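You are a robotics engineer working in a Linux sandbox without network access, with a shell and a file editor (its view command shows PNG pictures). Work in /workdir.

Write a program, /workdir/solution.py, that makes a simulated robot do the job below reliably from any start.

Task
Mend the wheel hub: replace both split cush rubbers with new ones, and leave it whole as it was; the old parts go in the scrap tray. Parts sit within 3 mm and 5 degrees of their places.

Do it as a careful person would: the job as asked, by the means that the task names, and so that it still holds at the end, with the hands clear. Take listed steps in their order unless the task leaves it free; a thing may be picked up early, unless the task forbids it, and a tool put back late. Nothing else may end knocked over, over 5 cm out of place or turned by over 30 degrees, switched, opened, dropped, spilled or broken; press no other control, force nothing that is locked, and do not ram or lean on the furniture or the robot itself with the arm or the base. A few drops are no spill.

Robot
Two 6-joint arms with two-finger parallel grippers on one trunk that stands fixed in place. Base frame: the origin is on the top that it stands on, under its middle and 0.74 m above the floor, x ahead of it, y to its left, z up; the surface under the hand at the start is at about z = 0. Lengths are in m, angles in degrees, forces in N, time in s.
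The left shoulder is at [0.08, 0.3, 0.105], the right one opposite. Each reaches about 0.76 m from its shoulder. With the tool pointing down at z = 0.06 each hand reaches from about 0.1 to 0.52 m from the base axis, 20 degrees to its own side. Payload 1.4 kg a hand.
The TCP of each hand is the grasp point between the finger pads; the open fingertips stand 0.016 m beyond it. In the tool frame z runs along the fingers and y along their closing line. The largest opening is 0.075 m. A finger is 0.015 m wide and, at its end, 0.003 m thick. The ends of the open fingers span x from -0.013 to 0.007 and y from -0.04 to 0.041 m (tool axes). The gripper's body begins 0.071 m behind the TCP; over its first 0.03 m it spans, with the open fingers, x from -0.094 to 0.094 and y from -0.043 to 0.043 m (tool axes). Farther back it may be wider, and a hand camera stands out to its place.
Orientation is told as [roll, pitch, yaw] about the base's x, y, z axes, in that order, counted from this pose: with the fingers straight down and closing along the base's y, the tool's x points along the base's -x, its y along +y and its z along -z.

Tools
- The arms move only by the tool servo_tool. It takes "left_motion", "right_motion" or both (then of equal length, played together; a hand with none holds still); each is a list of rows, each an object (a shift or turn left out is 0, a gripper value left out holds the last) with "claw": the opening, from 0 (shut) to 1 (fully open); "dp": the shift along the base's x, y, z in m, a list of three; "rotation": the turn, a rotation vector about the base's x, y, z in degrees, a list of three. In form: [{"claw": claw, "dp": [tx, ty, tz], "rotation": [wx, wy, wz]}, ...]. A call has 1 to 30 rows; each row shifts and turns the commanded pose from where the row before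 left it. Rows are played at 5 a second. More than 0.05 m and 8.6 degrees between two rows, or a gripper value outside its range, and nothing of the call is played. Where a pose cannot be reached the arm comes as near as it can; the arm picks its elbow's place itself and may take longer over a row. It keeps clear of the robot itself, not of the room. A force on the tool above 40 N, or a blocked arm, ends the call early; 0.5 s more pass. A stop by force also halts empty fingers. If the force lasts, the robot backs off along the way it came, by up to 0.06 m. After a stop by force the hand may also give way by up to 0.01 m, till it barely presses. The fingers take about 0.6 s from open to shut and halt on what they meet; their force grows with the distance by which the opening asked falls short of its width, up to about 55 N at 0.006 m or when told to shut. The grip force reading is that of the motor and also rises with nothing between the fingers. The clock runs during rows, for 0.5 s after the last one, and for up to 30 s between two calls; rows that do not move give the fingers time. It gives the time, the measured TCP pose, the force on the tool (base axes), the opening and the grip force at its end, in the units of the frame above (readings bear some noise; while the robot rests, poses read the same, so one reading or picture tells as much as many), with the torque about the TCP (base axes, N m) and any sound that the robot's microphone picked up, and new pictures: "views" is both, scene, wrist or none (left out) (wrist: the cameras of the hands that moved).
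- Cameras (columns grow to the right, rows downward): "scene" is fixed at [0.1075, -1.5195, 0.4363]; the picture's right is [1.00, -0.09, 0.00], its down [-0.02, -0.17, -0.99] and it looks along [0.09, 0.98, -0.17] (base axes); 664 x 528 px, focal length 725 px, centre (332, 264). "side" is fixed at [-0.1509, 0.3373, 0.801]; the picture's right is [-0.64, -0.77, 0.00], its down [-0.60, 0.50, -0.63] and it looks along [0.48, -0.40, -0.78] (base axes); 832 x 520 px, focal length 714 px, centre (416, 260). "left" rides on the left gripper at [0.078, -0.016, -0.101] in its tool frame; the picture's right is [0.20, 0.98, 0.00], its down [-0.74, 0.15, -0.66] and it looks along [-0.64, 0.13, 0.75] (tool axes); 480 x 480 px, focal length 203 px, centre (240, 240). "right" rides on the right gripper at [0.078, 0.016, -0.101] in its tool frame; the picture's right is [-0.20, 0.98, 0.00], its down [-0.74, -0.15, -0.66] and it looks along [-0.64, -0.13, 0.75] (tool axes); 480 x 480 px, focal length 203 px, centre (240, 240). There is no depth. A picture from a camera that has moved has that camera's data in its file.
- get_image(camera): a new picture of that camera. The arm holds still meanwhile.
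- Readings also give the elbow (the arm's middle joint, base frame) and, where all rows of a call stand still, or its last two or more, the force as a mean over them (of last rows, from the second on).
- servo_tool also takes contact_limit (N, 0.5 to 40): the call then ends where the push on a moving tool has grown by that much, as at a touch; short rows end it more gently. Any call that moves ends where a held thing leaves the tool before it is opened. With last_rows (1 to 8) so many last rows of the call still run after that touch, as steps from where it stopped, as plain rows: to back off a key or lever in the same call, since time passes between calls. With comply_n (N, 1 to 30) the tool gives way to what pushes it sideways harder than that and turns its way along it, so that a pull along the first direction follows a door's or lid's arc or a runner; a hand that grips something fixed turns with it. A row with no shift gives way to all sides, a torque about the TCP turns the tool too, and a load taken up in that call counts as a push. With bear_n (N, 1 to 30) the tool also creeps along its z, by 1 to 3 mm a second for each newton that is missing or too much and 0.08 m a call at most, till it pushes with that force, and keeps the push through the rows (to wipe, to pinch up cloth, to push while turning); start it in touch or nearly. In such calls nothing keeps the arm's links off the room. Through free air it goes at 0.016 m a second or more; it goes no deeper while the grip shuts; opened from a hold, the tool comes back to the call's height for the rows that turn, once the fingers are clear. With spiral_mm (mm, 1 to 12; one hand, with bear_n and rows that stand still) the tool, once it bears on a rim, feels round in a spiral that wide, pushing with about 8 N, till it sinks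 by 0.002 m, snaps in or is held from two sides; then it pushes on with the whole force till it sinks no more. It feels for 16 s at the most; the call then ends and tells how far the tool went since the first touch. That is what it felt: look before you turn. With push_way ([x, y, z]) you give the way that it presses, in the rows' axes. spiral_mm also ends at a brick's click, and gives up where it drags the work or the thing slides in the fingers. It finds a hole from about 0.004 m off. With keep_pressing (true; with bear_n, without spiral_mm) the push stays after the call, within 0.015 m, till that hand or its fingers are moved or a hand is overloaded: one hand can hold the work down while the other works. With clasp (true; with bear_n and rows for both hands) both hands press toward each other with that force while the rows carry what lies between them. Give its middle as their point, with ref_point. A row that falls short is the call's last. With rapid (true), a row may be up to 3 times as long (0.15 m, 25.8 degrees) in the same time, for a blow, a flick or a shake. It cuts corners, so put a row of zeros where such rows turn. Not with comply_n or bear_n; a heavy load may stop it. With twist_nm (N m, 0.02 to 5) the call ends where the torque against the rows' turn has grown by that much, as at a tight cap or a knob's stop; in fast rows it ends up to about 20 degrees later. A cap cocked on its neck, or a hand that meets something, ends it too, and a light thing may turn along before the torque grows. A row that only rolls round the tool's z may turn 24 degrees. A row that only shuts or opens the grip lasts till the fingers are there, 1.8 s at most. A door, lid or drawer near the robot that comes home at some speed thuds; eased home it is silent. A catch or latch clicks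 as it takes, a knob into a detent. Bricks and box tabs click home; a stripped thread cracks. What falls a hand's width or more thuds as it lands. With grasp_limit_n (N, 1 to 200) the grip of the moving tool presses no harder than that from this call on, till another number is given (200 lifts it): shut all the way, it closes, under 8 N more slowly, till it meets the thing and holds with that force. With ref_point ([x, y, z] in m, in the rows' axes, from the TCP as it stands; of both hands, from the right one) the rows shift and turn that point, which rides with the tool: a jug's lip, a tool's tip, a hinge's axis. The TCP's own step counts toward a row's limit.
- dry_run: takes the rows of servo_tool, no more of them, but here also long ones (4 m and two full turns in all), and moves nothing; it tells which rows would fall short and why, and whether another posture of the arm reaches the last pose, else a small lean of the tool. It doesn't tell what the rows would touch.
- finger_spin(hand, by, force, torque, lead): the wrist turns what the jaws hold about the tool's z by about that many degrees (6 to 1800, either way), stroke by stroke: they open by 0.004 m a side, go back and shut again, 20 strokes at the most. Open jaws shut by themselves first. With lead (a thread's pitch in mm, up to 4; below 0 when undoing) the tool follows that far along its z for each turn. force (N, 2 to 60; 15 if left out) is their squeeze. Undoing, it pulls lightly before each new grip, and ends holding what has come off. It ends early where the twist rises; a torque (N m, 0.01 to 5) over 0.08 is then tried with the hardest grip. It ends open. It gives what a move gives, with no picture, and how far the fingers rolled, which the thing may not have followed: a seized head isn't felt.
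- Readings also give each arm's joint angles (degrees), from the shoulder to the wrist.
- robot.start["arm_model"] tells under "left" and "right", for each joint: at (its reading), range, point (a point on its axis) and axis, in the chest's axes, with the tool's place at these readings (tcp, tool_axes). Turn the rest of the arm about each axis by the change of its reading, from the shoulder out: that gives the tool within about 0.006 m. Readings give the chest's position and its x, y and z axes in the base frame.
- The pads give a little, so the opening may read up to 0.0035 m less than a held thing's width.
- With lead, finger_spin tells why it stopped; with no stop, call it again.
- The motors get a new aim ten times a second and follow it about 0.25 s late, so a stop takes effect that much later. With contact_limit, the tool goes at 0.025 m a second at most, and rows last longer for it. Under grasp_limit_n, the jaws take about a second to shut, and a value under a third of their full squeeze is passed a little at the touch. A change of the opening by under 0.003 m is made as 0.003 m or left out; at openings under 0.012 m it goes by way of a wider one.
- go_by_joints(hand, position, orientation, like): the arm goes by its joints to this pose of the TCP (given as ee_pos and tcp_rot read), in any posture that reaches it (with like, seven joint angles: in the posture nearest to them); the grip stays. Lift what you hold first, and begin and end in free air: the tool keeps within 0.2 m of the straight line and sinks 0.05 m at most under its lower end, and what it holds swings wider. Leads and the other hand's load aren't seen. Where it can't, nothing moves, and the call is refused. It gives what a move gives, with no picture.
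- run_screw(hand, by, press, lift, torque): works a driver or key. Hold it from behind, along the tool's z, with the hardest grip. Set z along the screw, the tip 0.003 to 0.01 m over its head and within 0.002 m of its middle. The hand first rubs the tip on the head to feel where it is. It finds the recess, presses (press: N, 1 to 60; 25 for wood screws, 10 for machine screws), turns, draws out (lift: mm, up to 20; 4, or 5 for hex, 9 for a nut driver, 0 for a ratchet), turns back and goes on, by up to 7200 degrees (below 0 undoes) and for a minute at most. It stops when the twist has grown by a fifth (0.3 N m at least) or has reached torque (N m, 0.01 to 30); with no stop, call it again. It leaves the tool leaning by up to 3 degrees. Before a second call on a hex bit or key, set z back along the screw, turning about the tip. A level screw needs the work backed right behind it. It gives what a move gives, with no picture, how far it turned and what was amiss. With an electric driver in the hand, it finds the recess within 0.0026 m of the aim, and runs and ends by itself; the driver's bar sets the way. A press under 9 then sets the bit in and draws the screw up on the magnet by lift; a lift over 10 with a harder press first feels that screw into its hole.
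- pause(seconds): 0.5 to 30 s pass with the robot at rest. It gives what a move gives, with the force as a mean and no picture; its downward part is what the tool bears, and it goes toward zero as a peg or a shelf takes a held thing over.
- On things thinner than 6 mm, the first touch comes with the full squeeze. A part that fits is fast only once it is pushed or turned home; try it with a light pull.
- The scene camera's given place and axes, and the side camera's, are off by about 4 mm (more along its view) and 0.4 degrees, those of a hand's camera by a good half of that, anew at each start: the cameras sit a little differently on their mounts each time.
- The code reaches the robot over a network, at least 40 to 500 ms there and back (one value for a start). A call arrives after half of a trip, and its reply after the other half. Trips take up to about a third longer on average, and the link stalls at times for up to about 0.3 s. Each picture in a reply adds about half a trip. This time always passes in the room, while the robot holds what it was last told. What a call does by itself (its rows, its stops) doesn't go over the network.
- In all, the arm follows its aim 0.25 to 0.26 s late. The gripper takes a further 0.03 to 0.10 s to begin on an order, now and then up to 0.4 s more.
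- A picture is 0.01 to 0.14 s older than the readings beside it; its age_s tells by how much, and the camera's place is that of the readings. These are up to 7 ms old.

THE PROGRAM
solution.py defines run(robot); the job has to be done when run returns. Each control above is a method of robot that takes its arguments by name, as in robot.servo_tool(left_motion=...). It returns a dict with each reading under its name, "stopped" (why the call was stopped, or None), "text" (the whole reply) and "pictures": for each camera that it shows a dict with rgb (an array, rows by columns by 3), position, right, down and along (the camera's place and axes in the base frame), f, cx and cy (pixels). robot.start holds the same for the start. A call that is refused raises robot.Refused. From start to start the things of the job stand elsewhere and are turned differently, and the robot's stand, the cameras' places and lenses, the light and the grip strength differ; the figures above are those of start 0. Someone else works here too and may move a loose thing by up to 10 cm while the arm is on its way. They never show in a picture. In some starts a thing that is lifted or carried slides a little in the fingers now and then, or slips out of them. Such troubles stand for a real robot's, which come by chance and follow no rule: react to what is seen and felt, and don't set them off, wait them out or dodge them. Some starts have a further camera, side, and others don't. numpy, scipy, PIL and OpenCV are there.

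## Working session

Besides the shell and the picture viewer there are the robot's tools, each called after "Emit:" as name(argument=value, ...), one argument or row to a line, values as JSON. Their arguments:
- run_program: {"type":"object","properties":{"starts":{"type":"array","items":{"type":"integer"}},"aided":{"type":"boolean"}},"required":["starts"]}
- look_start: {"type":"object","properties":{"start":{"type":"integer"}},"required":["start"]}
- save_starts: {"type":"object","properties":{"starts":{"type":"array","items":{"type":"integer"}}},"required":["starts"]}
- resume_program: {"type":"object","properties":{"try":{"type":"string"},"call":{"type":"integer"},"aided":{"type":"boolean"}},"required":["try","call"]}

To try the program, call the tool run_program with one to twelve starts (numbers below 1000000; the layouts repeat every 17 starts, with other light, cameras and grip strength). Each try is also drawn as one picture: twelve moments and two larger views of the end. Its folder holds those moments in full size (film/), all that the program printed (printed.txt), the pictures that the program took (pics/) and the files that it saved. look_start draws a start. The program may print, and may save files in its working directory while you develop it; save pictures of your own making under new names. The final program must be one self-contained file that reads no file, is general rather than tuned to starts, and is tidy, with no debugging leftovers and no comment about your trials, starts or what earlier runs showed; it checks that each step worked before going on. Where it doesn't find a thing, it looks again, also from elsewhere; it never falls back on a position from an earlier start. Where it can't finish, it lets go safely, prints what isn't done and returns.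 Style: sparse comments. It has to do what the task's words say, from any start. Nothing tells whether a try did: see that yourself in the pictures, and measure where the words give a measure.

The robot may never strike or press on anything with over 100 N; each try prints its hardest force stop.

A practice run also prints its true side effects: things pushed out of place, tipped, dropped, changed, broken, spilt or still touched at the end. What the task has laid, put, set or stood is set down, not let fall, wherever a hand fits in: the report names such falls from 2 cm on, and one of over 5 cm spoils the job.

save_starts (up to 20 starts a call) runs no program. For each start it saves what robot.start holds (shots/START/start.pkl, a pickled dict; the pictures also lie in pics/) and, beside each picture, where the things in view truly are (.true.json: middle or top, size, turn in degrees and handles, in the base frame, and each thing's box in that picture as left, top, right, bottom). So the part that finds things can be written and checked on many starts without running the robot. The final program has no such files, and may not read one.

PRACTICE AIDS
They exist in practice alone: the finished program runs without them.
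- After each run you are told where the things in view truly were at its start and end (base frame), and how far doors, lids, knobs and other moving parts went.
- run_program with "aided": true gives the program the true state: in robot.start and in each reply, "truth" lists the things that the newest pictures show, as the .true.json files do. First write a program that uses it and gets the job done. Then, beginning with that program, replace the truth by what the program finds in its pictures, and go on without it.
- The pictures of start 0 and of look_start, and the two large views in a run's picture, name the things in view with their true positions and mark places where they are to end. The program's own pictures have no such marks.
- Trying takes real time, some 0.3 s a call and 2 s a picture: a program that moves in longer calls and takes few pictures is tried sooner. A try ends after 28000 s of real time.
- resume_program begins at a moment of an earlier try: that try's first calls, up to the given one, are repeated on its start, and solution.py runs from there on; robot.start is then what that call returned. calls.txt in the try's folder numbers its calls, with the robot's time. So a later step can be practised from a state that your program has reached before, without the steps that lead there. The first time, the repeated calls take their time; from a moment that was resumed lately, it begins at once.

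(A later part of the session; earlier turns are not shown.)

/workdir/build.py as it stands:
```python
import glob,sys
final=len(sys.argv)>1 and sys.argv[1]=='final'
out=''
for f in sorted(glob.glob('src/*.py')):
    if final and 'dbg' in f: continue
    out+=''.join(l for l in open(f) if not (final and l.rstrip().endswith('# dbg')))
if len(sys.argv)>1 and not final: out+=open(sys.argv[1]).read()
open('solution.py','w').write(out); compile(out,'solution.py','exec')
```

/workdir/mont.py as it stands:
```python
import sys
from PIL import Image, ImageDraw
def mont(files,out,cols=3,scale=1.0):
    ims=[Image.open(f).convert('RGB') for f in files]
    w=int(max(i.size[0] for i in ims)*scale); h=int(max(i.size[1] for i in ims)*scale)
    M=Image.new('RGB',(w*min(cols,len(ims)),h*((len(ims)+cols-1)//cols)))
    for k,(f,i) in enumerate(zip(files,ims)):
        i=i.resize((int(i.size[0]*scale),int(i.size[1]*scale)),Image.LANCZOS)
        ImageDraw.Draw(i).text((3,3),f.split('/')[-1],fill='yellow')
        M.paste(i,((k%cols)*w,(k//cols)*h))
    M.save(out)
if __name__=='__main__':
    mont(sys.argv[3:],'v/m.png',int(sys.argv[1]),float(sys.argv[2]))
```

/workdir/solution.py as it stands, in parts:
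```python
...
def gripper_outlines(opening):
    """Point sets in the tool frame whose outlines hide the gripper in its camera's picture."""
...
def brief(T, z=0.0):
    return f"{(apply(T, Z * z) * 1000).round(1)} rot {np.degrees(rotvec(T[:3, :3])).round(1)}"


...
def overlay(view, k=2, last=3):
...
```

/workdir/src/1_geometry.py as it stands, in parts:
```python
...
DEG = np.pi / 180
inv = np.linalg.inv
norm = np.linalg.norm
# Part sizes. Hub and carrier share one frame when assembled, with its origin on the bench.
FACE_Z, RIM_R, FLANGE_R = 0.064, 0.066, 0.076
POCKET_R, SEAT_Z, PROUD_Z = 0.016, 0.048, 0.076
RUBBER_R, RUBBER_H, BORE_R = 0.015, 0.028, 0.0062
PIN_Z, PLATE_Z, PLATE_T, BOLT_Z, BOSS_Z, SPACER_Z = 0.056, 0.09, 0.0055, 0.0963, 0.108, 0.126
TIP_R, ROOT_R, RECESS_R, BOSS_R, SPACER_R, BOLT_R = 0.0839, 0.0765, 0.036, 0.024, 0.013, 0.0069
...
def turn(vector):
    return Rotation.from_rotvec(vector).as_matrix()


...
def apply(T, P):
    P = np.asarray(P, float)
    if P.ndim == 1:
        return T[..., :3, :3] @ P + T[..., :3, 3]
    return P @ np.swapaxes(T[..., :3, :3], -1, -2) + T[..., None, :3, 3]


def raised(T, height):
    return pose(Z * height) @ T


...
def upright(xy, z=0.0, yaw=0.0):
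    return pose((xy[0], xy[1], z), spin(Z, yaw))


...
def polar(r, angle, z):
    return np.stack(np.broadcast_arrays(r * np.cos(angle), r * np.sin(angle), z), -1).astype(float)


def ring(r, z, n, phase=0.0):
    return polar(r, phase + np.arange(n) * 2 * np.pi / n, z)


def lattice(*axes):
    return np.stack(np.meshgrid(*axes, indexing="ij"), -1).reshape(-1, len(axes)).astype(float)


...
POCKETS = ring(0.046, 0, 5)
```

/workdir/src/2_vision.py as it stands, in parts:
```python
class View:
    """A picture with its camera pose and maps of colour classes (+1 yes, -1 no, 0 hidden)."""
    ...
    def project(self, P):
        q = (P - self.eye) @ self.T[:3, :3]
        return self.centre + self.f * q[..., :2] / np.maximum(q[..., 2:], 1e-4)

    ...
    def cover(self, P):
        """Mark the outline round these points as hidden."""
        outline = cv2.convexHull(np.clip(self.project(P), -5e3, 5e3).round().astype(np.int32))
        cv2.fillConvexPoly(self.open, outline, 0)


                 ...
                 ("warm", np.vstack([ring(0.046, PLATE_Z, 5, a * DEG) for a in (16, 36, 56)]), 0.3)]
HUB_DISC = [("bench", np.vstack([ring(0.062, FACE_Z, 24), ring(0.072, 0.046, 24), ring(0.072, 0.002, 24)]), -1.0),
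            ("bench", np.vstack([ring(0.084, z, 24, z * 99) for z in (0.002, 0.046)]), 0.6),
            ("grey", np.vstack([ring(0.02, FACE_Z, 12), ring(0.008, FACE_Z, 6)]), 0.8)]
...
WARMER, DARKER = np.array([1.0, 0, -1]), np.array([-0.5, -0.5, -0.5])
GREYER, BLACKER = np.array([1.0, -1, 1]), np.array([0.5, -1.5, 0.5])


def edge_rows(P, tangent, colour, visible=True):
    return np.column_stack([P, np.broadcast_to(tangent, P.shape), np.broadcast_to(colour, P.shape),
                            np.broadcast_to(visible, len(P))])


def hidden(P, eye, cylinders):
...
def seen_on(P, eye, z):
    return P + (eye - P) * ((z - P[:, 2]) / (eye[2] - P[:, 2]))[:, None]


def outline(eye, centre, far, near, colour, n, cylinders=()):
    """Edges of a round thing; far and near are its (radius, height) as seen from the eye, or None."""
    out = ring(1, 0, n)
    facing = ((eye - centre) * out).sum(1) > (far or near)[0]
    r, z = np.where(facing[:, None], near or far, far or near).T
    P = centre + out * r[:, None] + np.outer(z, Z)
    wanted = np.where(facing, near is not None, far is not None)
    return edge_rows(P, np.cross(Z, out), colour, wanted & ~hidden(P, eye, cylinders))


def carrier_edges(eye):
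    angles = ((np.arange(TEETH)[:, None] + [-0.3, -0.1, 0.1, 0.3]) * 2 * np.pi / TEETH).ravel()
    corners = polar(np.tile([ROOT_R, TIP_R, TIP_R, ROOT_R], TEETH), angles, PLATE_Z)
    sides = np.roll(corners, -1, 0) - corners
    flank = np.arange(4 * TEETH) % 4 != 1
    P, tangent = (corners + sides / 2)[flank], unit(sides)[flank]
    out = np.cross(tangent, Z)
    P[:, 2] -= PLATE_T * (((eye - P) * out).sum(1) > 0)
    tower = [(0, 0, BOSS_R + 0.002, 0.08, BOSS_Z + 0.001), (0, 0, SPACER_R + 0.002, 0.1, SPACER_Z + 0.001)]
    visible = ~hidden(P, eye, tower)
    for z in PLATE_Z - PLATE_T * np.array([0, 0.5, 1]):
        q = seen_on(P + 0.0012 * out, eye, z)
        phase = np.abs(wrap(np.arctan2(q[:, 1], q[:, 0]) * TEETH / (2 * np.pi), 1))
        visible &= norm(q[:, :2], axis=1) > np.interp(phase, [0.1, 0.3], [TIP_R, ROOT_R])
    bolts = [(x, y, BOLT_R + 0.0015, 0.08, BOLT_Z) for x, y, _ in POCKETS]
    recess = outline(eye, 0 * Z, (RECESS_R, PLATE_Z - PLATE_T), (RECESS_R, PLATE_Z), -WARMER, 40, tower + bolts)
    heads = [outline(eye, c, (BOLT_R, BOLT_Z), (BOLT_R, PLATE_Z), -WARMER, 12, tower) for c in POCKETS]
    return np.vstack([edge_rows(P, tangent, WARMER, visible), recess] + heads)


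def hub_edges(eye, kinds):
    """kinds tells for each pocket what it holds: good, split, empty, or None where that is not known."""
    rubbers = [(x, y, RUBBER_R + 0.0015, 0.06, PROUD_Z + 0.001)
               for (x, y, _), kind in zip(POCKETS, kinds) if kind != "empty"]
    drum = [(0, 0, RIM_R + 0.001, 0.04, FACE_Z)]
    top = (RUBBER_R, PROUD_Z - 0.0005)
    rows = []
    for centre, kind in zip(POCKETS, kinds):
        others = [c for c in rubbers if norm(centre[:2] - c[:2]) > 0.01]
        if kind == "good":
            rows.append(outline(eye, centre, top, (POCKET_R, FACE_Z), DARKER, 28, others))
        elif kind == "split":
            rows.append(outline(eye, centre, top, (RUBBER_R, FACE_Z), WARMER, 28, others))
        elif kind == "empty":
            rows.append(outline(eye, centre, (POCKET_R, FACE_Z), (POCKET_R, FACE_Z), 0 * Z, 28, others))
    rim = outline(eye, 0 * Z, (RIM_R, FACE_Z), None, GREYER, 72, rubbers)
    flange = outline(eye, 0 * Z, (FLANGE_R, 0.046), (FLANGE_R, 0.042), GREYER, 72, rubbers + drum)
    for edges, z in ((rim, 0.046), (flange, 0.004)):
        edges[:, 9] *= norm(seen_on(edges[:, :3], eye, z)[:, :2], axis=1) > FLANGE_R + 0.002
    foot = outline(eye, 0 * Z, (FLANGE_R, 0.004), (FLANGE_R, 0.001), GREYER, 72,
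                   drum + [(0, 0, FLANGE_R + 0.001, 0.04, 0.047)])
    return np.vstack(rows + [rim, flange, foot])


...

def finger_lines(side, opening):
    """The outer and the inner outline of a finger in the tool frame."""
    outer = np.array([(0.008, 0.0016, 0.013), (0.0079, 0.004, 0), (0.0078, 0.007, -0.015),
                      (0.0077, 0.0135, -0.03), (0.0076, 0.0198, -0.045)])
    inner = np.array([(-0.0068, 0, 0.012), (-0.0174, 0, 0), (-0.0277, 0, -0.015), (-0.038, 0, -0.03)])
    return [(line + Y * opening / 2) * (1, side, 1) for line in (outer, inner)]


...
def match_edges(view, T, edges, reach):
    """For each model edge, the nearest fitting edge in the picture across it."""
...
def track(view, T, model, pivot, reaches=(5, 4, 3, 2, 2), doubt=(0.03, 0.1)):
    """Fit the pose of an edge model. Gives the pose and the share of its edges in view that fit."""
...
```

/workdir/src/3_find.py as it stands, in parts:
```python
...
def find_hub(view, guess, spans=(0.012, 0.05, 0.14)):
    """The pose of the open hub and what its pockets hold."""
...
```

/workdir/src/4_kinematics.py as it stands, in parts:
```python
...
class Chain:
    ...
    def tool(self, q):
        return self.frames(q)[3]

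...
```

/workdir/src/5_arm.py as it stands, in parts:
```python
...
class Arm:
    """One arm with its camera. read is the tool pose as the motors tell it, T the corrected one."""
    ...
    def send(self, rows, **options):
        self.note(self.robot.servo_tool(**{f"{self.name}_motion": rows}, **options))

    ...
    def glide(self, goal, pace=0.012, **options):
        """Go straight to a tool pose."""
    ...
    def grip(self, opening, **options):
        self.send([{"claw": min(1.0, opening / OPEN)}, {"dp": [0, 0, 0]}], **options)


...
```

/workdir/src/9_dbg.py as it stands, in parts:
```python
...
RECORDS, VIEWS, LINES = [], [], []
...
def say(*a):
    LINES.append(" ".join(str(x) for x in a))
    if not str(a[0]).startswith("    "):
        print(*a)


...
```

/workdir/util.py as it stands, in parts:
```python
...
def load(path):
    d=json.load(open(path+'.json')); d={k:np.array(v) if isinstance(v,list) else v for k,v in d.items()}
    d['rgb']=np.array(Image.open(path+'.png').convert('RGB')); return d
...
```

View /workdir/v/a.png

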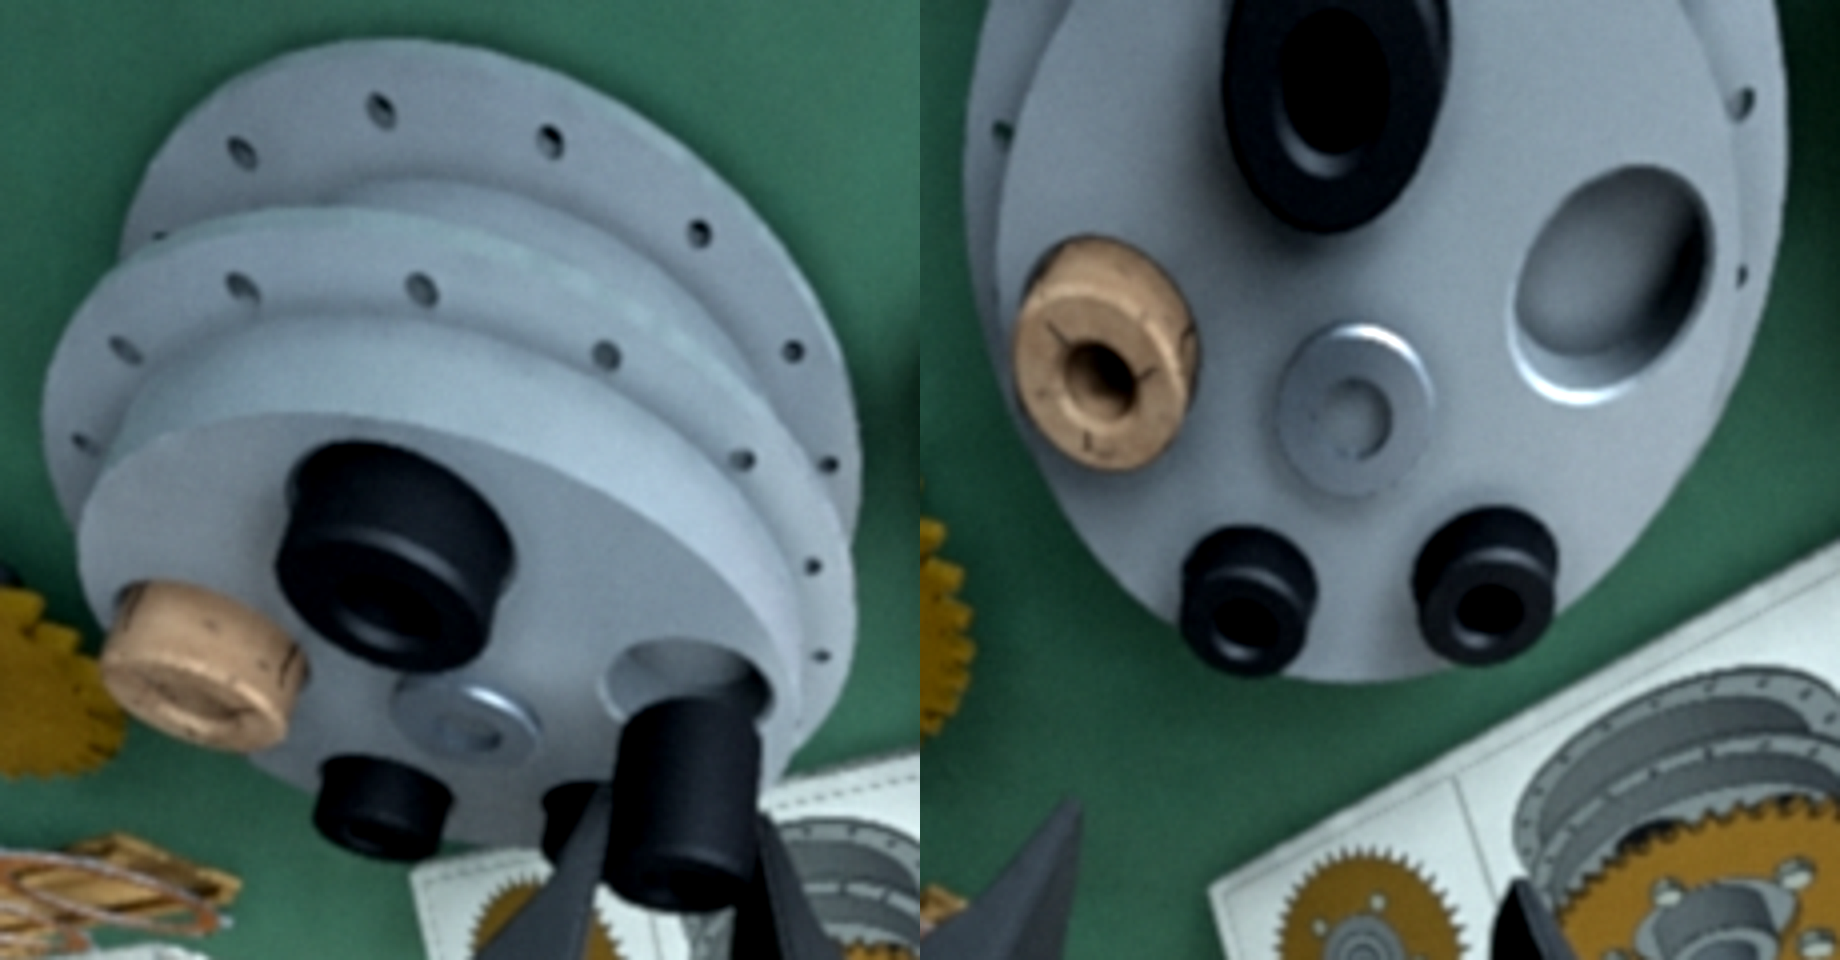

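```bash
cd /workdir && python3 - <<'E'
import re
s=open('src/2_vision.py').read()
a=s.index('def outline(eye'); b=s.index('def carrier_edges')
s=s[:a]+'''def outline(eye, centre, profile, colour, n, cylinders=(), wanted=None):
    """The silhouette of a round thing with this (radius, height) profile, listed from the top down."""
    out, profile = ring(1, 0, n), np.array(profile)
    reach, steps = ((eye - centre) * out).sum(1)[:, None], np.diff(profile, axis=0)
    facing = (eye[2] - profile[:-1, 1]) * steps[:, 0] > (reach - profile[:-1, 0]) * steps[:, 1]
    corner = np.cumprod(facing, 1).sum(1)
    P = centre + out * profile[corner, :1] + profile[corner, 1:] * Z
    return edge_rows(P, np.cross(Z, out), colour, (corner < (wanted or len(profile))) & ~hidden(P, eye, cylinders))


def mouth(eye, centre, colour, cylinders):
    """The near edge of a pocket."""
    out = ring(1, 0, 28)
    reach = ((eye - centre) * out).sum(1)[:, None]
    P = centre + np.where(reach - MOUTH_R > eye[2] - FACE_Z, out * MOUTH_R + Z * FACE_Z,
                          out * POCKET_R + Z * (FACE_Z - MOUTH_R + POCKET_R))
    return edge_rows(P, np.cross(Z, out), colour, (reach[:, 0] > 0.03) & ~hidden(P, eye, cylinders))


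'''+s[b:]
s=s.replace('outline(eye, 0 * Z, (RECESS_R, PLATE_Z - PLATE_T), (RECESS_R, PLATE_Z), -WARMER, 40, tower + bolts)','outline(eye, 0 * Z, [(RECESS_R, PLATE_Z)], -WARMER, 40, tower + bolts)\n    recess[:, 2] -= PLATE_T * (((eye - recess[:, :3]) * recess[:, :3])[:, :2].sum(1) < 0)')
s=s.replace('outline(eye, c, (BOLT_R, BOLT_Z), (BOLT_R, PLATE_Z), -WARMER, 12, tower)','outline(eye, c, [(BOLT_R, BOLT_Z), (BOLT_R, PLATE_Z)], -WARMER, 12, tower)')
a=s.index('def hub_edges'); b=s.index('def finger_lines')
s=s[:a]+'''def rubber_profile(base):
    return np.array([(RUBBER_R - BEVEL, RUBBER_H), (RUBBER_R, RUBBER_H - BEVEL),
                     (RUBBER_R, BEVEL), (RUBBER_R - BEVEL, 0)]) + (0, base)


def hub_edges(eye, kinds):
    """kinds tells for each pocket what it holds: good, split, empty, or None where that is not known."""
    rubbers = [(x, y, RUBBER_R + 0.0015, 0.06, PROUD_Z + 0.001)
               for (x, y, _), kind in zip(POCKETS, kinds) if kind != "empty"]
    drum = [(0, 0, RIM_R + 0.001, 0.04, FACE_Z)]
    rows = []
    for centre, kind in zip(POCKETS, kinds):
        others = [c for c in rubbers if norm(centre[:2] - c[:2]) > 0.01]
        if kind is not None:
            rows.append(mouth(eye, centre, {"good": DARKER, "split": WARMER, "empty": 0 * Z}[kind], others))
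        if kind in ("good", "split"):
            rows.append(outline(eye, centre, rubber_profile(SEAT_Z), DARKER if kind == "good" else WARMER, 28, others, 2))
    rim = outline(eye, 0 * Z, [(RIM_R, FACE_Z), (RIM_R, FLANGE_Z)], GREYER, 72, rubbers, 1)
    flange = outline(eye, 0 * Z, [(FLANGE_R, FLANGE_Z), (FLANGE_R, FLANGE_Z - FLANGE_T)], GREYER, 72, rubbers + drum)
    for edges, z in ((rim, FLANGE_Z), (flange, FOOT_T)):
        edges[:, 9] *= norm(seen_on(edges[:, :3], eye, z)[:, :2], axis=1) > FLANGE_R + 0.002
    foot = outline(eye, 0 * Z, [(FLANGE_R, FOOT_T), (FLANGE_R, 0)], GREYER, 72,
                   drum + [(0, 0, FLANGE_R + 0.001, FLANGE_Z - FLANGE_T - 0.001, FLANGE_Z + 0.001)])
    return np.vstack(rows + [rim, flange, foot])


def rubber_edges(eye, colour, squash=np.eye(3)):
    """A rubber with its origin in the middle of its lower end."""
    eye = np.linalg.solve(squash, eye)
    rows = [outline(eye, 0 * Z, rubber_profile(0), colour, 40)]
    reach = norm(eye[:2])
    if reach > 1.5 * RUBBER_R:
        for way in (1, -1):
            angle = np.arctan2(eye[1], eye[0]) + way * np.arccos(RUBBER_R / reach)
            rows.append(edge_rows(polar(RUBBER_R, angle, np.linspace(0.003, 0.025, 7)), way * Z, colour))
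    rows = np.vstack(rows)
    rows[:, :3] = rows[:, :3] @ squash
    return rows


'''+s[b:]
open('src/2_vision.py','w').write(s)
s=open('src/1_geometry.py').read()
s=s.replace('FACE_Z, RIM_R, FLANGE_R = 0.064, 0.066, 0.076','FACE_Z, RIM_R, FLANGE_R, FLANGE_Z, FLANGE_T, FOOT_T = 0.064, 0.066, 0.076, 0.046, 0.004, 0.004')
s=s.replace('POCKET_R, SEAT_Z, PROUD_Z = 0.016, 0.048, 0.076','POCKET_R, MOUTH_R, SEAT_Z, PROUD_Z = 0.0155, 0.017, 0.048, 0.076')
s=s.replace('RUBBER_R, RUBBER_H, BORE_R = 0.015, 0.028, 0.0062','RUBBER_R, RUBBER_H, BEVEL = 0.015, 0.028, 0.0015')
open('src/1_geometry.py','w').write(s)
E
python3 build.py
cat > t_run.py <<'E'
import pickle, glob, json, numpy as np, cv2
import solution as S, util
def views(run):
    """n -> View as the program had it"""
    R,K=pickle.load(open(run+'/log.pkl','rb'))
    pics=[(f[:-5],json.load(open(f))) for f in sorted(glob.glob(run+'/pics/*.json')) if 'true' not in f]
    out={}
    for k in K:
        for f,d in pics:
            if f.endswith(k['name']) and np.allclose(d['position'],k['position'],atol=1e-6):
                v=S.View(util.load(f)); 
                v.T=S.inv(k['tool'])@k['T']
                for p in S.gripper_outlines(k['width']): v.cover(p)
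                v.open=cv2.erode(v.open,np.ones((3,3))); v.T=k['T']; v.tool=k['tool']; v.width=k['width']; v.file=f
                v.truth=R[k['n']+1][1].get('truth'); out[k['n']]=v; break
    return out
E
cat > t_shape.py <<'E'
from t_run import *
from scipy.optimize import least_squares
V=views('runs/007_start0')
K1=['good','split','good','split','good']; K2=['good','empty','good','split','good']; K3=[None,'empty','good','split','good']
items=[(16,K1),(17,K1),(18,K1),(28,K2),(21,K3),(35,K3),(36,[None,None,'good','split','good']),(27,K2),(22,K2)]
names=['RUBBER_R','SEAT_Z','BEVEL','MOUTH_R','POCKET_R','FACE_Z','RIM_R','FLANGE_Z','FLANGE_T','FOOT_T']
T=[S.upright((.311,0) if n<20 else (.3095,.002),-.001,0 if n<20 else .063) for n,_ in items]
for i,(n,k) in enumerate(items):
    v=V[n]
    if v.width<.03: v.cover(S.apply(v.tool,S.lattice([-.015,.025],[-.016,.016],[-.01,.045])))
    T[i],q=S.track(v,T[i],lambda e:S.hub_edges(e,k),S.Z*.064,(6,5,4,3,2,2)); print(n,S.brief(T[i],.064),q)
p0=np.array([getattr(S,n) for n in names])
for it in range(5):
    M=[]
    for i,(n,k) in enumerate(items):
        v=V[n]; eye=S.apply(S.inv(T[i]),v.eye); e=S.hub_edges(eye,k)
        M.append((eye,)+S.match_edges(v,T[i],e,2))
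    p1=np.array([getattr(S,n) for n in names])
    E0=[S.hub_edges(m[0],k)[:,:3] for m,(n,k) in zip(M,items)]; D=[]
    for j,nm in enumerate(names):
        setattr(S,nm,p1[j]+1e-7); D.append([np.clip((S.hub_edges(m[0],k)[:,:3]-e)/1e-7,-2,2) for m,(n,k),e in zip(M,items,E0)]); setattr(S,nm,p1[j])
    def pose(x,i): return S.pose(x[:3]*1e-3)@T[i]@S.pose(R=S.turn(x[3:]*S.DEG))
    def res(x):
        r=[]
        for i,(n,k) in enumerate(items):
            P=E0[i]+sum(D[j][i]*x[j]*1e-3 for j in range(len(names)))
            _,goal,normal,w,seen=M[i]
            r.append(((goal-V[n].project(S.apply(pose(x[len(names)+6*i:][:6],i),P)))*normal).sum(1)*w)
        return np.r_[np.concatenate(r),(p1+x[:len(names)]*1e-3-p0)/0.002]
    f=least_squares(res,np.zeros(len(names)+6*len(items)),loss='cauchy',f_scale=.4)
    for j,nm in enumerate(names): setattr(S,nm,p1[j]+f.x[j]*1e-3)
    T=[pose(f.x[len(names)+6*i:][:6],i) for i in range(len(items))]
    print({n:round(getattr(S,n)*1000,2) for n in names},round(f.cost,1))
ims=[]
for i,(n,k) in enumerate(items):
    V[n].drawn=[]
    Ti,q=S.track(V[n],T[i],lambda e:S.hub_edges(e,k),S.Z*.064,(2,2)); print(n,S.brief(Ti,.064),round(q,2))
    if n in (18,36,28,35): ims.append(S.overlay(V[n],3,1)[:800,200:1100])
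util.sv(np.vstack([np.hstack(ims[:2]),np.hstack(ims[2:])]))
E
python3 t_shape.py | sed 's/np.float64//g'
```

```text
16 [311.1  -1.1  62.3] rot [0.6 0.4 0.5] 0.9079754601226994
17 [312.8   0.5  62.5] rot [-0.4 -0.4  0.4] 0.7659574468085106
18 [312.4  -0.1  62.8] rot [-0.2 -0.2  0.3] 0.6685393258426966
28 [309.5   2.   63.3] rot [0.5 0.4 3.8] 0.8741258741258742
21 [309.7   2.   62.8] rot [-0.6 -0.7  3.7] 0.7291666666666666
35 [310.1   1.4  63.2] rot [-0.1  0.1  3.6] 0.7608695652173914
36 [310.1   1.4  63.1] rot [ 0.1 -0.1  3.6] 0.6015037593984962
27 [309.1   1.5  61.3] rot [0.  0.2 3.7] 0.7513227513227513
22 [308.9   1.9  61.7] rot [0.  0.  3.7] 0.7526315789473684
{'RUBBER_R': (14.71), 'SEAT_Z': (43.5), 'BEVEL': (0.71), 'MOUTH_R': (16.33), 'POCKET_R': (16.03), 'FACE_Z': (58.17), 'RIM_R': (66.09), 'FLANGE_Z': (40.25), 'FLANGE_T': (4.24), 'FOOT_T': (3.99)} 28.3
{'RUBBER_R': (14.72), 'SEAT_Z': (43.64), 'BEVEL': (0.84), 'MOUTH_R': (16.33), 'POCKET_R': (16.1), 'FACE_Z': (58.19), 'RIM_R': (66.1), 'FLANGE_Z': (40.2), 'FLANGE_T': (3.59), 'FOOT_T': (4.48)} 31.8
{'RUBBER_R': (14.73), 'SEAT_Z': (43.67), 'BEVEL': (0.9), 'MOUTH_R': (16.36), 'POCKET_R': (16.1), 'FACE_Z': (58.21), 'RIM_R': (66.05), 'FLANGE_Z': (40.19), 'FLANGE_T': (3.67), 'FOOT_T': (4.19)} 31.6
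{'RUBBER_R': (14.74), 'SEAT_Z': (43.64), 'BEVEL': (0.89), 'MOUTH_R': (16.36), 'POCKET_R': (16.09), 'FACE_Z': (58.19), 'RIM_R': (66.05), 'FLANGE_Z': (40.19), 'FLANGE_T': (3.58), 'FOOT_T': (4.08)} 31.8
{'RUBBER_R': (14.75), 'SEAT_Z': (43.65), 'BEVEL': (0.9), 'MOUTH_R': (16.36), 'POCKET_R': (16.09), 'FACE_Z': (58.21), 'RIM_R': (66.05), 'FLANGE_Z': (40.19), 'FLANGE_T': (3.79), 'FOOT_T': (4.15)} 32.0
16 [311.   -0.9  67.6] rot [0.3 0.1 0.5] 0.98
17 [312.7   0.5  67.7] rot [0.2 0.  0.5] 0.98
18 [312.3  -0.1  68. ] rot [0.2 0.2 0.4] 0.95
28 [309.4   2.2  68.9] rot [0.3 0.2 3.8] 0.99
21 [309.7   2.2  68.2] rot [ 0.2 -0.   3.7] 0.97
35 [310.    1.4  68.7] rot [0.  0.1 3.6] 0.99
36 [310.1   1.6  68.3] rot [0.  0.2 3.8] 0.96
27 [309.1   1.8  66.5] rot [0.3 0.4 3.5] 0.89
22 [309.    1.9  66.8] rot [0.2 0.5 3.5] 0.91
```

View /workdir/v/a.png

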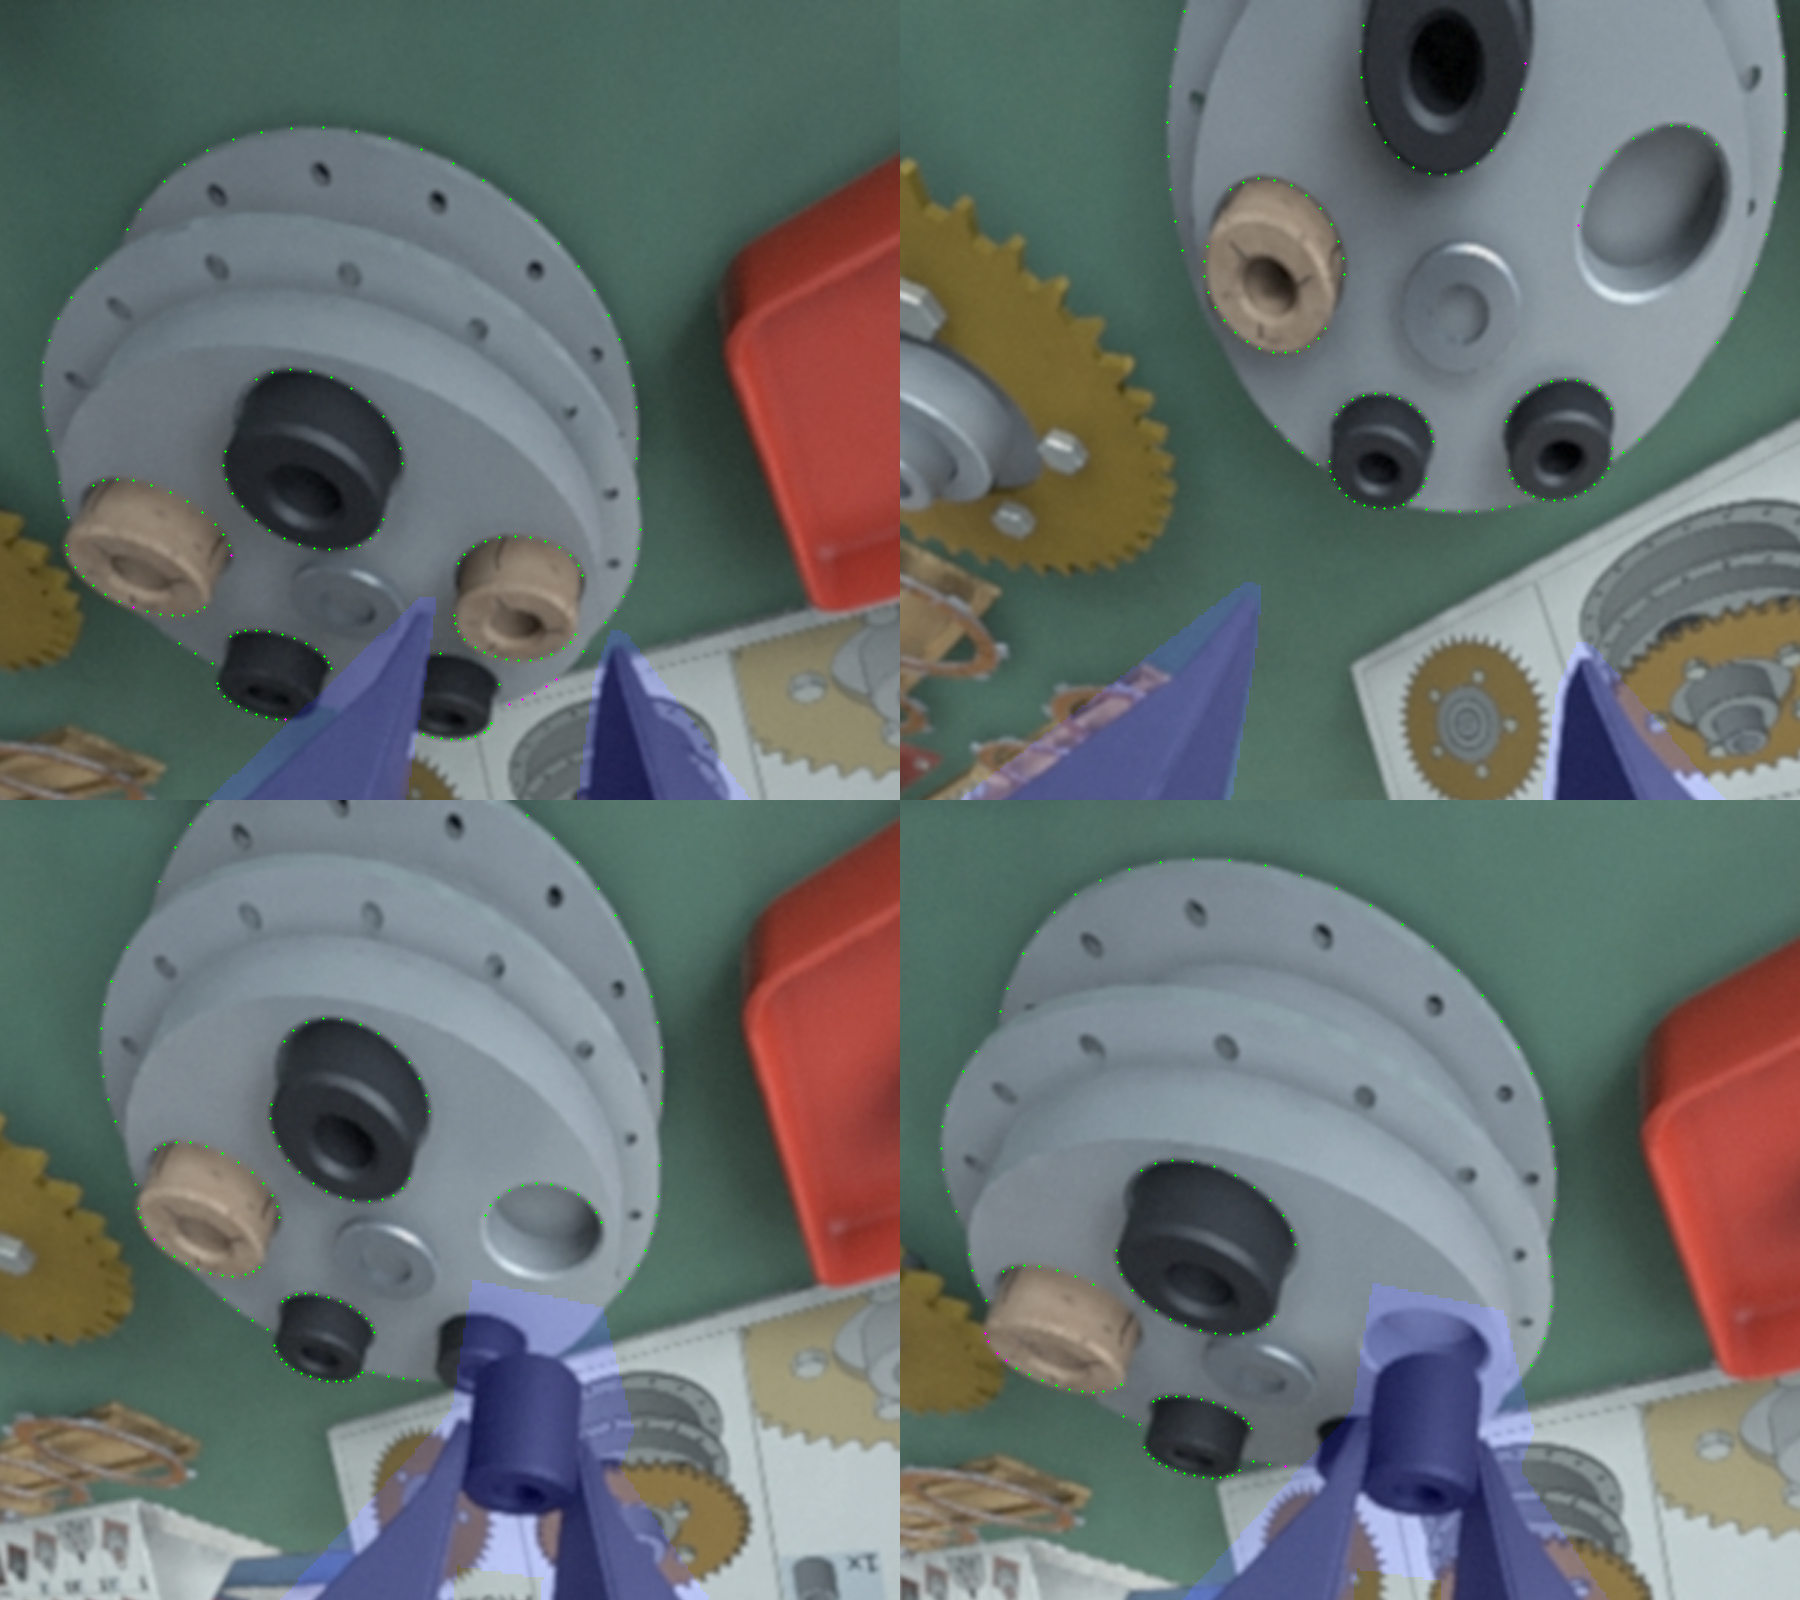

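```bash
cd /workdir && python3 - <<'E'
s=open('src/1_geometry.py').read()
s=s.replace('FACE_Z, RIM_R, FLANGE_R, FLANGE_Z, FLANGE_T, FOOT_T = 0.064, 0.066, 0.076, 0.046, 0.004, 0.004','FACE_Z, RIM_R, FLANGE_R, FLANGE_Z, FOOT_Z, FLANGE_T = 0.0626, 0.066, 0.076, 0.0446, 0.0084, 0.004')
s=s.replace('POCKET_R, MOUTH_R, SEAT_Z, PROUD_Z = 0.0155, 0.017, 0.048, 0.076','POCKET_R, SEAT_Z, PROUD_Z = 0.0163, 0.048, 0.076')
s=s.replace('RUBBER_R, RUBBER_H, BEVEL = 0.015, 0.028, 0.0015','RUBBER_R, RUBBER_H, BEVEL = 0.01475, 0.028, 0.0009')
open('src/1_geometry.py','w').write(s)
s=open('src/2_vision.py').read()
a=s.index('def mouth(eye'); b=s.index('def carrier_edges')
s=s[:a]+s[b:]
s=s.replace('''            rows.append(mouth(eye, centre, {"good": DARKER, "split": WARMER, "empty": 0 * Z}[kind], others))
''','''            mouth = outline(eye, centre, [(POCKET_R, FACE_Z)], STEP[kind], 28, others)
            mouth[:, 9] *= ring(1, 0, 28) @ (eye - centre) > 0.03
            rows.append(mouth)
''')
s=s.replace('DARKER if kind == "good" else WARMER, 28, others, 2','STEP[kind], 28, others, 2')
s=s.replace('''GREYER, BLACKER = np.array([1.0, -1, 1]), np.array([0.5, -1.5, 0.5])
''','''GREYER, BLACKER = np.array([1.0, -1, 1]), np.array([0.5, -1.5, 0.5])
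STEP = {"good": DARKER, "split": WARMER, "empty": np.zeros(3)}
''')
s=s.replace('(flange, FOOT_T))','(flange, FOOT_Z))').replace('[(FLANGE_R, FOOT_T), (FLANGE_R, 0)]','[(FLANGE_R, FOOT_Z), (FLANGE_R, FOOT_Z - FLANGE_T)]')
s=s.replace('ring(0.072, 0.046, 24), ring(0.072, 0.002, 24)','ring(0.072, FLANGE_Z, 24), ring(0.072, FOOT_Z, 24)').replace('for z in (0.002, 0.046)','for z in (FOOT_Z, FLANGE_Z)')
open('src/2_vision.py','w').write(s)
E
python3 build.py
cat > t_sq.py <<'E'
from t_run import *
V=views('runs/007_start0')
for n in (29,30):
    T,q=S.track(V[n],S.upright((.194,.0167)),lambda e:S.rubber_edges(e,S.BLACKER),S.Z*.014,(6,4,3,2,2),doubt=(.02,.005)); print(n,S.brief(T),q)
for n in (16,17,18,28,35,36):
    f=S.find_hub(V[n],S.upright((.311,0))); print(n,f and S.brief(f[0]),f and f[1])
R,K=pickle.load(open('runs/007_start0/log.pkl','rb'))
v=V[34]
def fit(v,T0,step):
  for sy in (1,.95,.9,.87,.84,.8):
    for sx in (1,1+(1-sy)/2,1+(1-sy))[:1 if sy==1 else 3]:
        y=(S.inv(T0)@v.tool)[:3,1]; x=np.cross(y,S.Z)
        sq=np.eye(3)+(sy-1)*np.outer(y,y)+(sx-1)*np.outer(x,x)
        T,q=S.track(v,T0,lambda e:S.rubber_edges(e,step,sq),S.Z*.014,(5,4,3,2,2),doubt=(.02,.03))
        print(sy,round(sx,2),'q',round(q,2),S.brief(S.inv(T0)@T))
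fit(v,S.pose((.0011,.0013,.089))@T,S.BLACKER)
print(); fit(V[22],V[22].tool@S.inv(V[21].tool)@S.pose((.0003,0,.0492))@S.upright((.3123+.0142,.0437),.047),S.WARMER)
E
python3 t_sq.py
```

```text
29 [192.4  18.3   0.4] rot [ 0. -0. -0.] 1.0
30 [192.   18.    0.6] rot [ 0. -0.  0.] 1.0
16 [310.8  -0.6  -0.8] rot [0.3 0.2 0.5] ['good', 'split', 'good', 'split', 'good']
17 [312.6   0.8  -0.7] rot [0.3 0.  0.5] ['good', 'split', 'good', 'split', 'good']
18 [312.1   0.1  -0.4] rot [0.2 0.2 0.4] ['good', 'split', 'good', 'split', 'good']
28 [309.1   2.6   0.5] rot [0.3 0.2 3.8] ['good', 'empty', 'good', 'split', 'good']
35 [309.9   1.4   0.3] rot [0.  0.1 3.6] ['good', 'empty', 'good', 'split', 'good']
36 [309.9   1.6  -0.1] rot [0.  0.2 3.8] [None, 'good', 'good', 'split', 'good']
1 1 q 0.56 [-0.1 -1.   0.6] rot [-0.3  0.1 -0. ]
0.95 1 q 0.58 [ 1.3 -0.9  0.1] rot [-0.6  0.  -0. ]
0.95 1.02 q 0.62 [ 2.5 -1.5 -0.5] rot [-0.6 -0.  -0. ]
0.95 1.05 q 0.69 [ 3.8 -2.2 -1.2] rot [-0.7 -0.  -0. ]
0.9 1 q 0.91 [ 2.7 -0.8 -0.3] rot [-1.2 -0.3 -0. ]
0.9 1.05 q 0.91 [ 4.5 -1.7 -1.2] rot [-0.8 -0.6 -0. ]
0.9 1.1 q 0.88 [ 5.5 -2.4 -1.8] rot [-0.2 -0.1 -0.1]
0.87 1 q 0.86 [ 2.1 -0.1  0.1] rot [-0.3 -0.  -0.1]
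0.87 1.06 q 0.86 [ 3.1 -0.9 -0.5] rot [ 0.3  0.7 -0.1]
0.87 1.13 q 0.86 [ 4.4 -1.7 -1.2] rot [ 0.8  1.3 -0.2]
0.84 1 q 0.86 [0.7 0.8 0.9] rot [ 0.3  1.  -0.1]
0.84 1.08 q 0.8 [ 3.  -0.4 -0.3] rot [ 0.7  1.1 -0.2]
0.84 1.16 q 0.74 [ 5.1 -1.7 -1.3] rot [ 1.2  1.2 -0.4]
0.8 1 q 0.78 [-0.2  1.8  1.6] rot [ 1.   1.1 -0.3]
0.8 1.1 q 0.66 [3.  0.2 0.1] rot [ 1.6  0.9 -0.3]
0.8 1.2 q 0.52 [ 7.7 -2.3 -2.4] rot [ 1.3  0.7 -0.3]

1 1 q 0.42 [0.2 0.8 0.6] rot [ 0.4 -0.2  0. ]
0.95 1 q 0.39 [-3.6  3.1  4.1] rot [ 0.2  0.1 -0. ]
0.95 1.02 q 0.39 [-3.2  2.8  3.5] rot [ 0.1  0.3 -0.1]
0.95 1.05 q 0.35 [-2.9  2.6  3.3] rot [ 0.   0.3 -0.1]
0.9 1 q 0.6 [ 2.4 -3.2 -1.6] rot [ 0.2 -0.5 -0. ]
0.9 1.05 q 0.63 [ 3.4 -3.9 -2.8] rot [ 0.3 -0.7 -0.1]
0.9 1.1 q 0.63 [ 4.4 -4.6 -3.8] rot [ 0.2 -0.6 -0.1]
0.87 1 q 0.63 [ 0.5 -2.  -0.4] rot [ 0.3 -0.5 -0.1]
0.87 1.06 q 0.63 [ 2.3 -3.4 -2.2] rot [ 0.5 -0.5 -0.1]
0.87 1.13 q 0.63 [ 3.3 -4.1 -3.3] rot [ 0.2 -0.1 -0.2]
0.84 1 q 0.63 [-0.6 -1.6  0.3] rot [ 0.4 -0.4 -0.2]
0.84 1.08 q 0.6 [ 0.9 -2.6 -1.3] rot [ 0.4 -0.2 -0.3]
0.84 1.16 q 0.6 [ 1.9 -3.3 -2.4] rot [ 0.3  0.1 -0.3]
0.8 1 q 0.6 [-3.  -0.1  2. ] rot [ 0.5 -0.2 -0.3]
0.8 1.1 q 0.57 [-1.6 -1.1  0.4] rot [ 0.3  0.1 -0.3]
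0.8 1.2 q 0.56 [-0.2 -2.2 -1.3] rot [ 0.2  0.4 -0.2]
```

```bash
cd /workdir && cat > e_push.py <<'E'


def run(robot):
    arm = Arm(robot, "left")
    def tr(p=True):
        t = RECORDS[-1][1]["truth"]
        hub = [x for x in t if x["name"] == "wheel hub"][0]
        rub = min([x for x in t if x["name"] == "cush rubber"], key=lambda x: norm(np.array(x["centre"][:2]) - (.317, .048)))
        pocket = np.array(hub["centre"]) + polar(.046, (hub["yaw"] + 90 + 72) * DEG, .029)
        if p: say("    ", RECORDS[-1][1]["time"], (arm.read[:3,3]*1000).round(1), "w", arm.width, "F", arm.force, "rub", ((rub["centre"] - pocket) * 1000).round(1), rub["tilt"], "hub", hub["centre"], hub["yaw"], str(arm.stopped)[:300], [l for l in RECORDS[-1][1]["text"].split("\n") if not l.startswith(("left", "right", "chest", "time"))])
        return rub["centre"] - pocket
    still = {"dp": [0, 0, 0]}
    arm.grip(0, grasp_limit_n=18, views="wrist"); d = tr()
    off = 0.004
    for i in range(2):
        arm.send([{"dp": [-d[0] + off * .75, -d[1] - off * .66, 0.018 - d[2]]}, still, still]); d = tr(i)
    arm.send([still] * 5, bear_n=10, spiral_mm=5, push_way=[0, 0, -1]); d = tr()
    arm.send([still] * 2); d = tr()
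    arm.grip(0.042, views="wrist"); d = tr()
    arm.glide(raised(arm.T, 0.025), look=True); d = tr()
    arm.grip(0.016, grasp_limit_n=200); d = tr()
    arm.glide(raised(arm.T, -0.009)); d = tr()
    arm.send([still] * 15, bear_n=25, push_way=[0, 0, -1], views="wrist"); d = tr()
    arm.send([still] * 15, bear_n=25, push_way=[0, 0, -1], views="wrist"); d = tr()
    arm.glide(raised(arm.T, 0.03), look=True); d = tr()
    open("log.txt", "w").write("\n".join(l for l in LINES if l.startswith("     ") and "rub [" in l) + "\n")
E
python3 build.py e_push.py
```

```text
(no output)
```

Emit:
resume_program(
  try="007_start0",
  call=36,
  aided=true,
)

```text
start 0: the program ran to its end; ended at 110 s after 12 calls; force stops 0; side effects: none; picture: runs/010_start0/film.png
truly, at the start (base frame, m): cush rubber middle [0.188, 0.02, 0.014], turned -129.0 degrees; cush rubber middle [0.141, 0.137, 0.014], turned -176.0 degrees; cush rubber middle [0.324, -0.044, 0.062], turned -90.0 degrees; sprocket carrier middle [0.31, 0.0, 0.082], turned -90.0 degrees; axle spacer middle [0.31, 0.0, 0.112], turned -90.0 degrees; split cush rubber middle [0.273, -0.027, 0.062], turned -90.0 degrees; scrap tray top [0.353, 0.178, 0.004], turned -86.0 degrees; cork friction plate middle [0.415, -0.4, 0.016], turned -12.0 degrees; scrap tray middle [0.353, 0.178, 0.015], turned -86.0 degrees; cork friction plate middle [0.255, -0.4, 0.016], turned -64.0 degrees; ribbed board middle [0.415, -0.48, 0.007], turned -90.0 degrees; ribbed board middle [0.255, -0.48, 0.007], turned -90.0 degrees; cork friction plate middle [0.415, -0.56, 0.016], turned -38.0 degrees; wheel hub leaflet middle [0.542, 0.013, 0.133], turned -86.0 degrees; cork friction plate middle [0.255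, -0.56, 0.016], turned -90.0 degrees; wheel hub middle [0.31, 0.0, 0.033], turned -90.0 degrees
truly, at the end (base frame, m): cush rubber middle [0.353, 0.004, 0.062], turned -87.0 degrees; cush rubber middle [0.32, 0.047, 0.064], turned -119.0 degrees; cush rubber middle [0.269, 0.027, 0.062], turned -87.0 degrees; cush rubber middle [0.141, 0.137, 0.014], turned -176.0 degrees; cush rubber middle [0.324, -0.041, 0.062], turned -87.0 degrees; sprocket carrier middle [0.229, -0.184, 0.026], turned -124.0 degrees; axle spacer middle [0.228, -0.184, 0.056], turned -124.0 degrees; split cush rubber middle [0.357, 0.153, 0.018], turned -100.0 degrees; split cush rubber middle [0.271, -0.027, 0.062], turned -87.0 degrees; scrap tray top [0.353, 0.178, 0.004], turned -86.0 degrees; wheel hub middle [0.307, 0.002, 0.033], turned -87.0 degrees; scrap tray middle [0.353, 0.178, 0.015], turned -86.0 degrees; cork friction plate middle [0.255, -0.4, 0.016], turned -64.0 degrees; ribbed board middle [0.255, -0.48, 0.007], turned -90.0 degrees; wheel hub leaflet middle [0.542, 0.013, 0.133], turned -86.0 degrees; cork friction plate middle [0.255, -0.56, 0.016], turned -90.0 degrees
```

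```bash
cd /workdir && cat runs/010_start0/log.txt | cut -c1-600
```

```text
     76.0 [315.8  48.6 104.6] w 0.0268 F [-0.8  2.  -1.1] rub [-2.9  3.6 25. ] 0 hub [0.307, 0.002, 0.033] -87.0 None []
     78.4 [321.1  41.7  97.3] w 0.0268 F [-1.7  1.4 -0.2] rub [ 3.1 -2.4 18. ] 1 hub [0.307, 0.002, 0.033] -87.0 None []
     95.8 [321.3  44.   91. ] w 0.027 F [-2.   0.   9.8] rub [ 3.1 -2.4 13. ] 4 hub [0.307, 0.002, 0.033] -87.0 None ['the left tool went since the first touch: [-0.0009, 0.0007, -0.0013]']
     96.7 [321.3  44.   91.1] w 0.0268 F [-2.1  0.4  8.7] rub [ 3.1 -2.4 13. ] 4 hub [0.307, 0.002, 0.033] -87.0 None []
     97.9 [314.1  53.   82.3] w 0.0418 F [-0.4 -0.3 -1.6] rub [-2.9  1.6  7. ] 33 hub [0.307, 0.002, 0.033] -87.0 None []
     99.4 [313.3  54.6 105.1] w 0.0418 F [ 0.8 -0.6 -0.8] rub [-2.9  1.6  7. ] 33 hub [0.307, 0.002, 0.033] -87.0 None []
     100.6 [313.5  54.1 106.3] w 0.016 F [-1.6  1.4 -1. ] rub [-2.9  1.6  7. ] 33 hub [0.307, 0.002, 0.033] -87.0 None []
     101.6 [314.3  54.7  99.1] w 0.016 F [ 0.  -1.   4.7] rub [-2.9  1.6  6. ] 30 hub [0.307, 0.002, 0.033] -87.0 None []
     105.2 [320.9  51.8  87.4] w 0.0152 F [-8.8  7.4 24.8] rub [1.1 0.6 2. ] 11 hub [0.307, 0.002, 0.033] -87.0 None []
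     108.8 [321.8  51.3  86.6] w 0.0152 F [-6.3  6.7 26.8] rub [1.1 0.6 1. ] 11 hub [0.307, 0.002, 0.033] -87.0 None []
     110.2 [315.4  56.4 102.1] w 0.016 F [ 0.3  0.  -1.9] rub [1.1 0.6 2. ] 9 hub [0.307, 0.002, 0.033] -87.0 None []
```

```bash
cd /workdir
R=runs/007_start0 && python3 mont.py 2 0.9 $R/o007_left.jpg $R/o010_left.jpg
```

```text
(no output)
```

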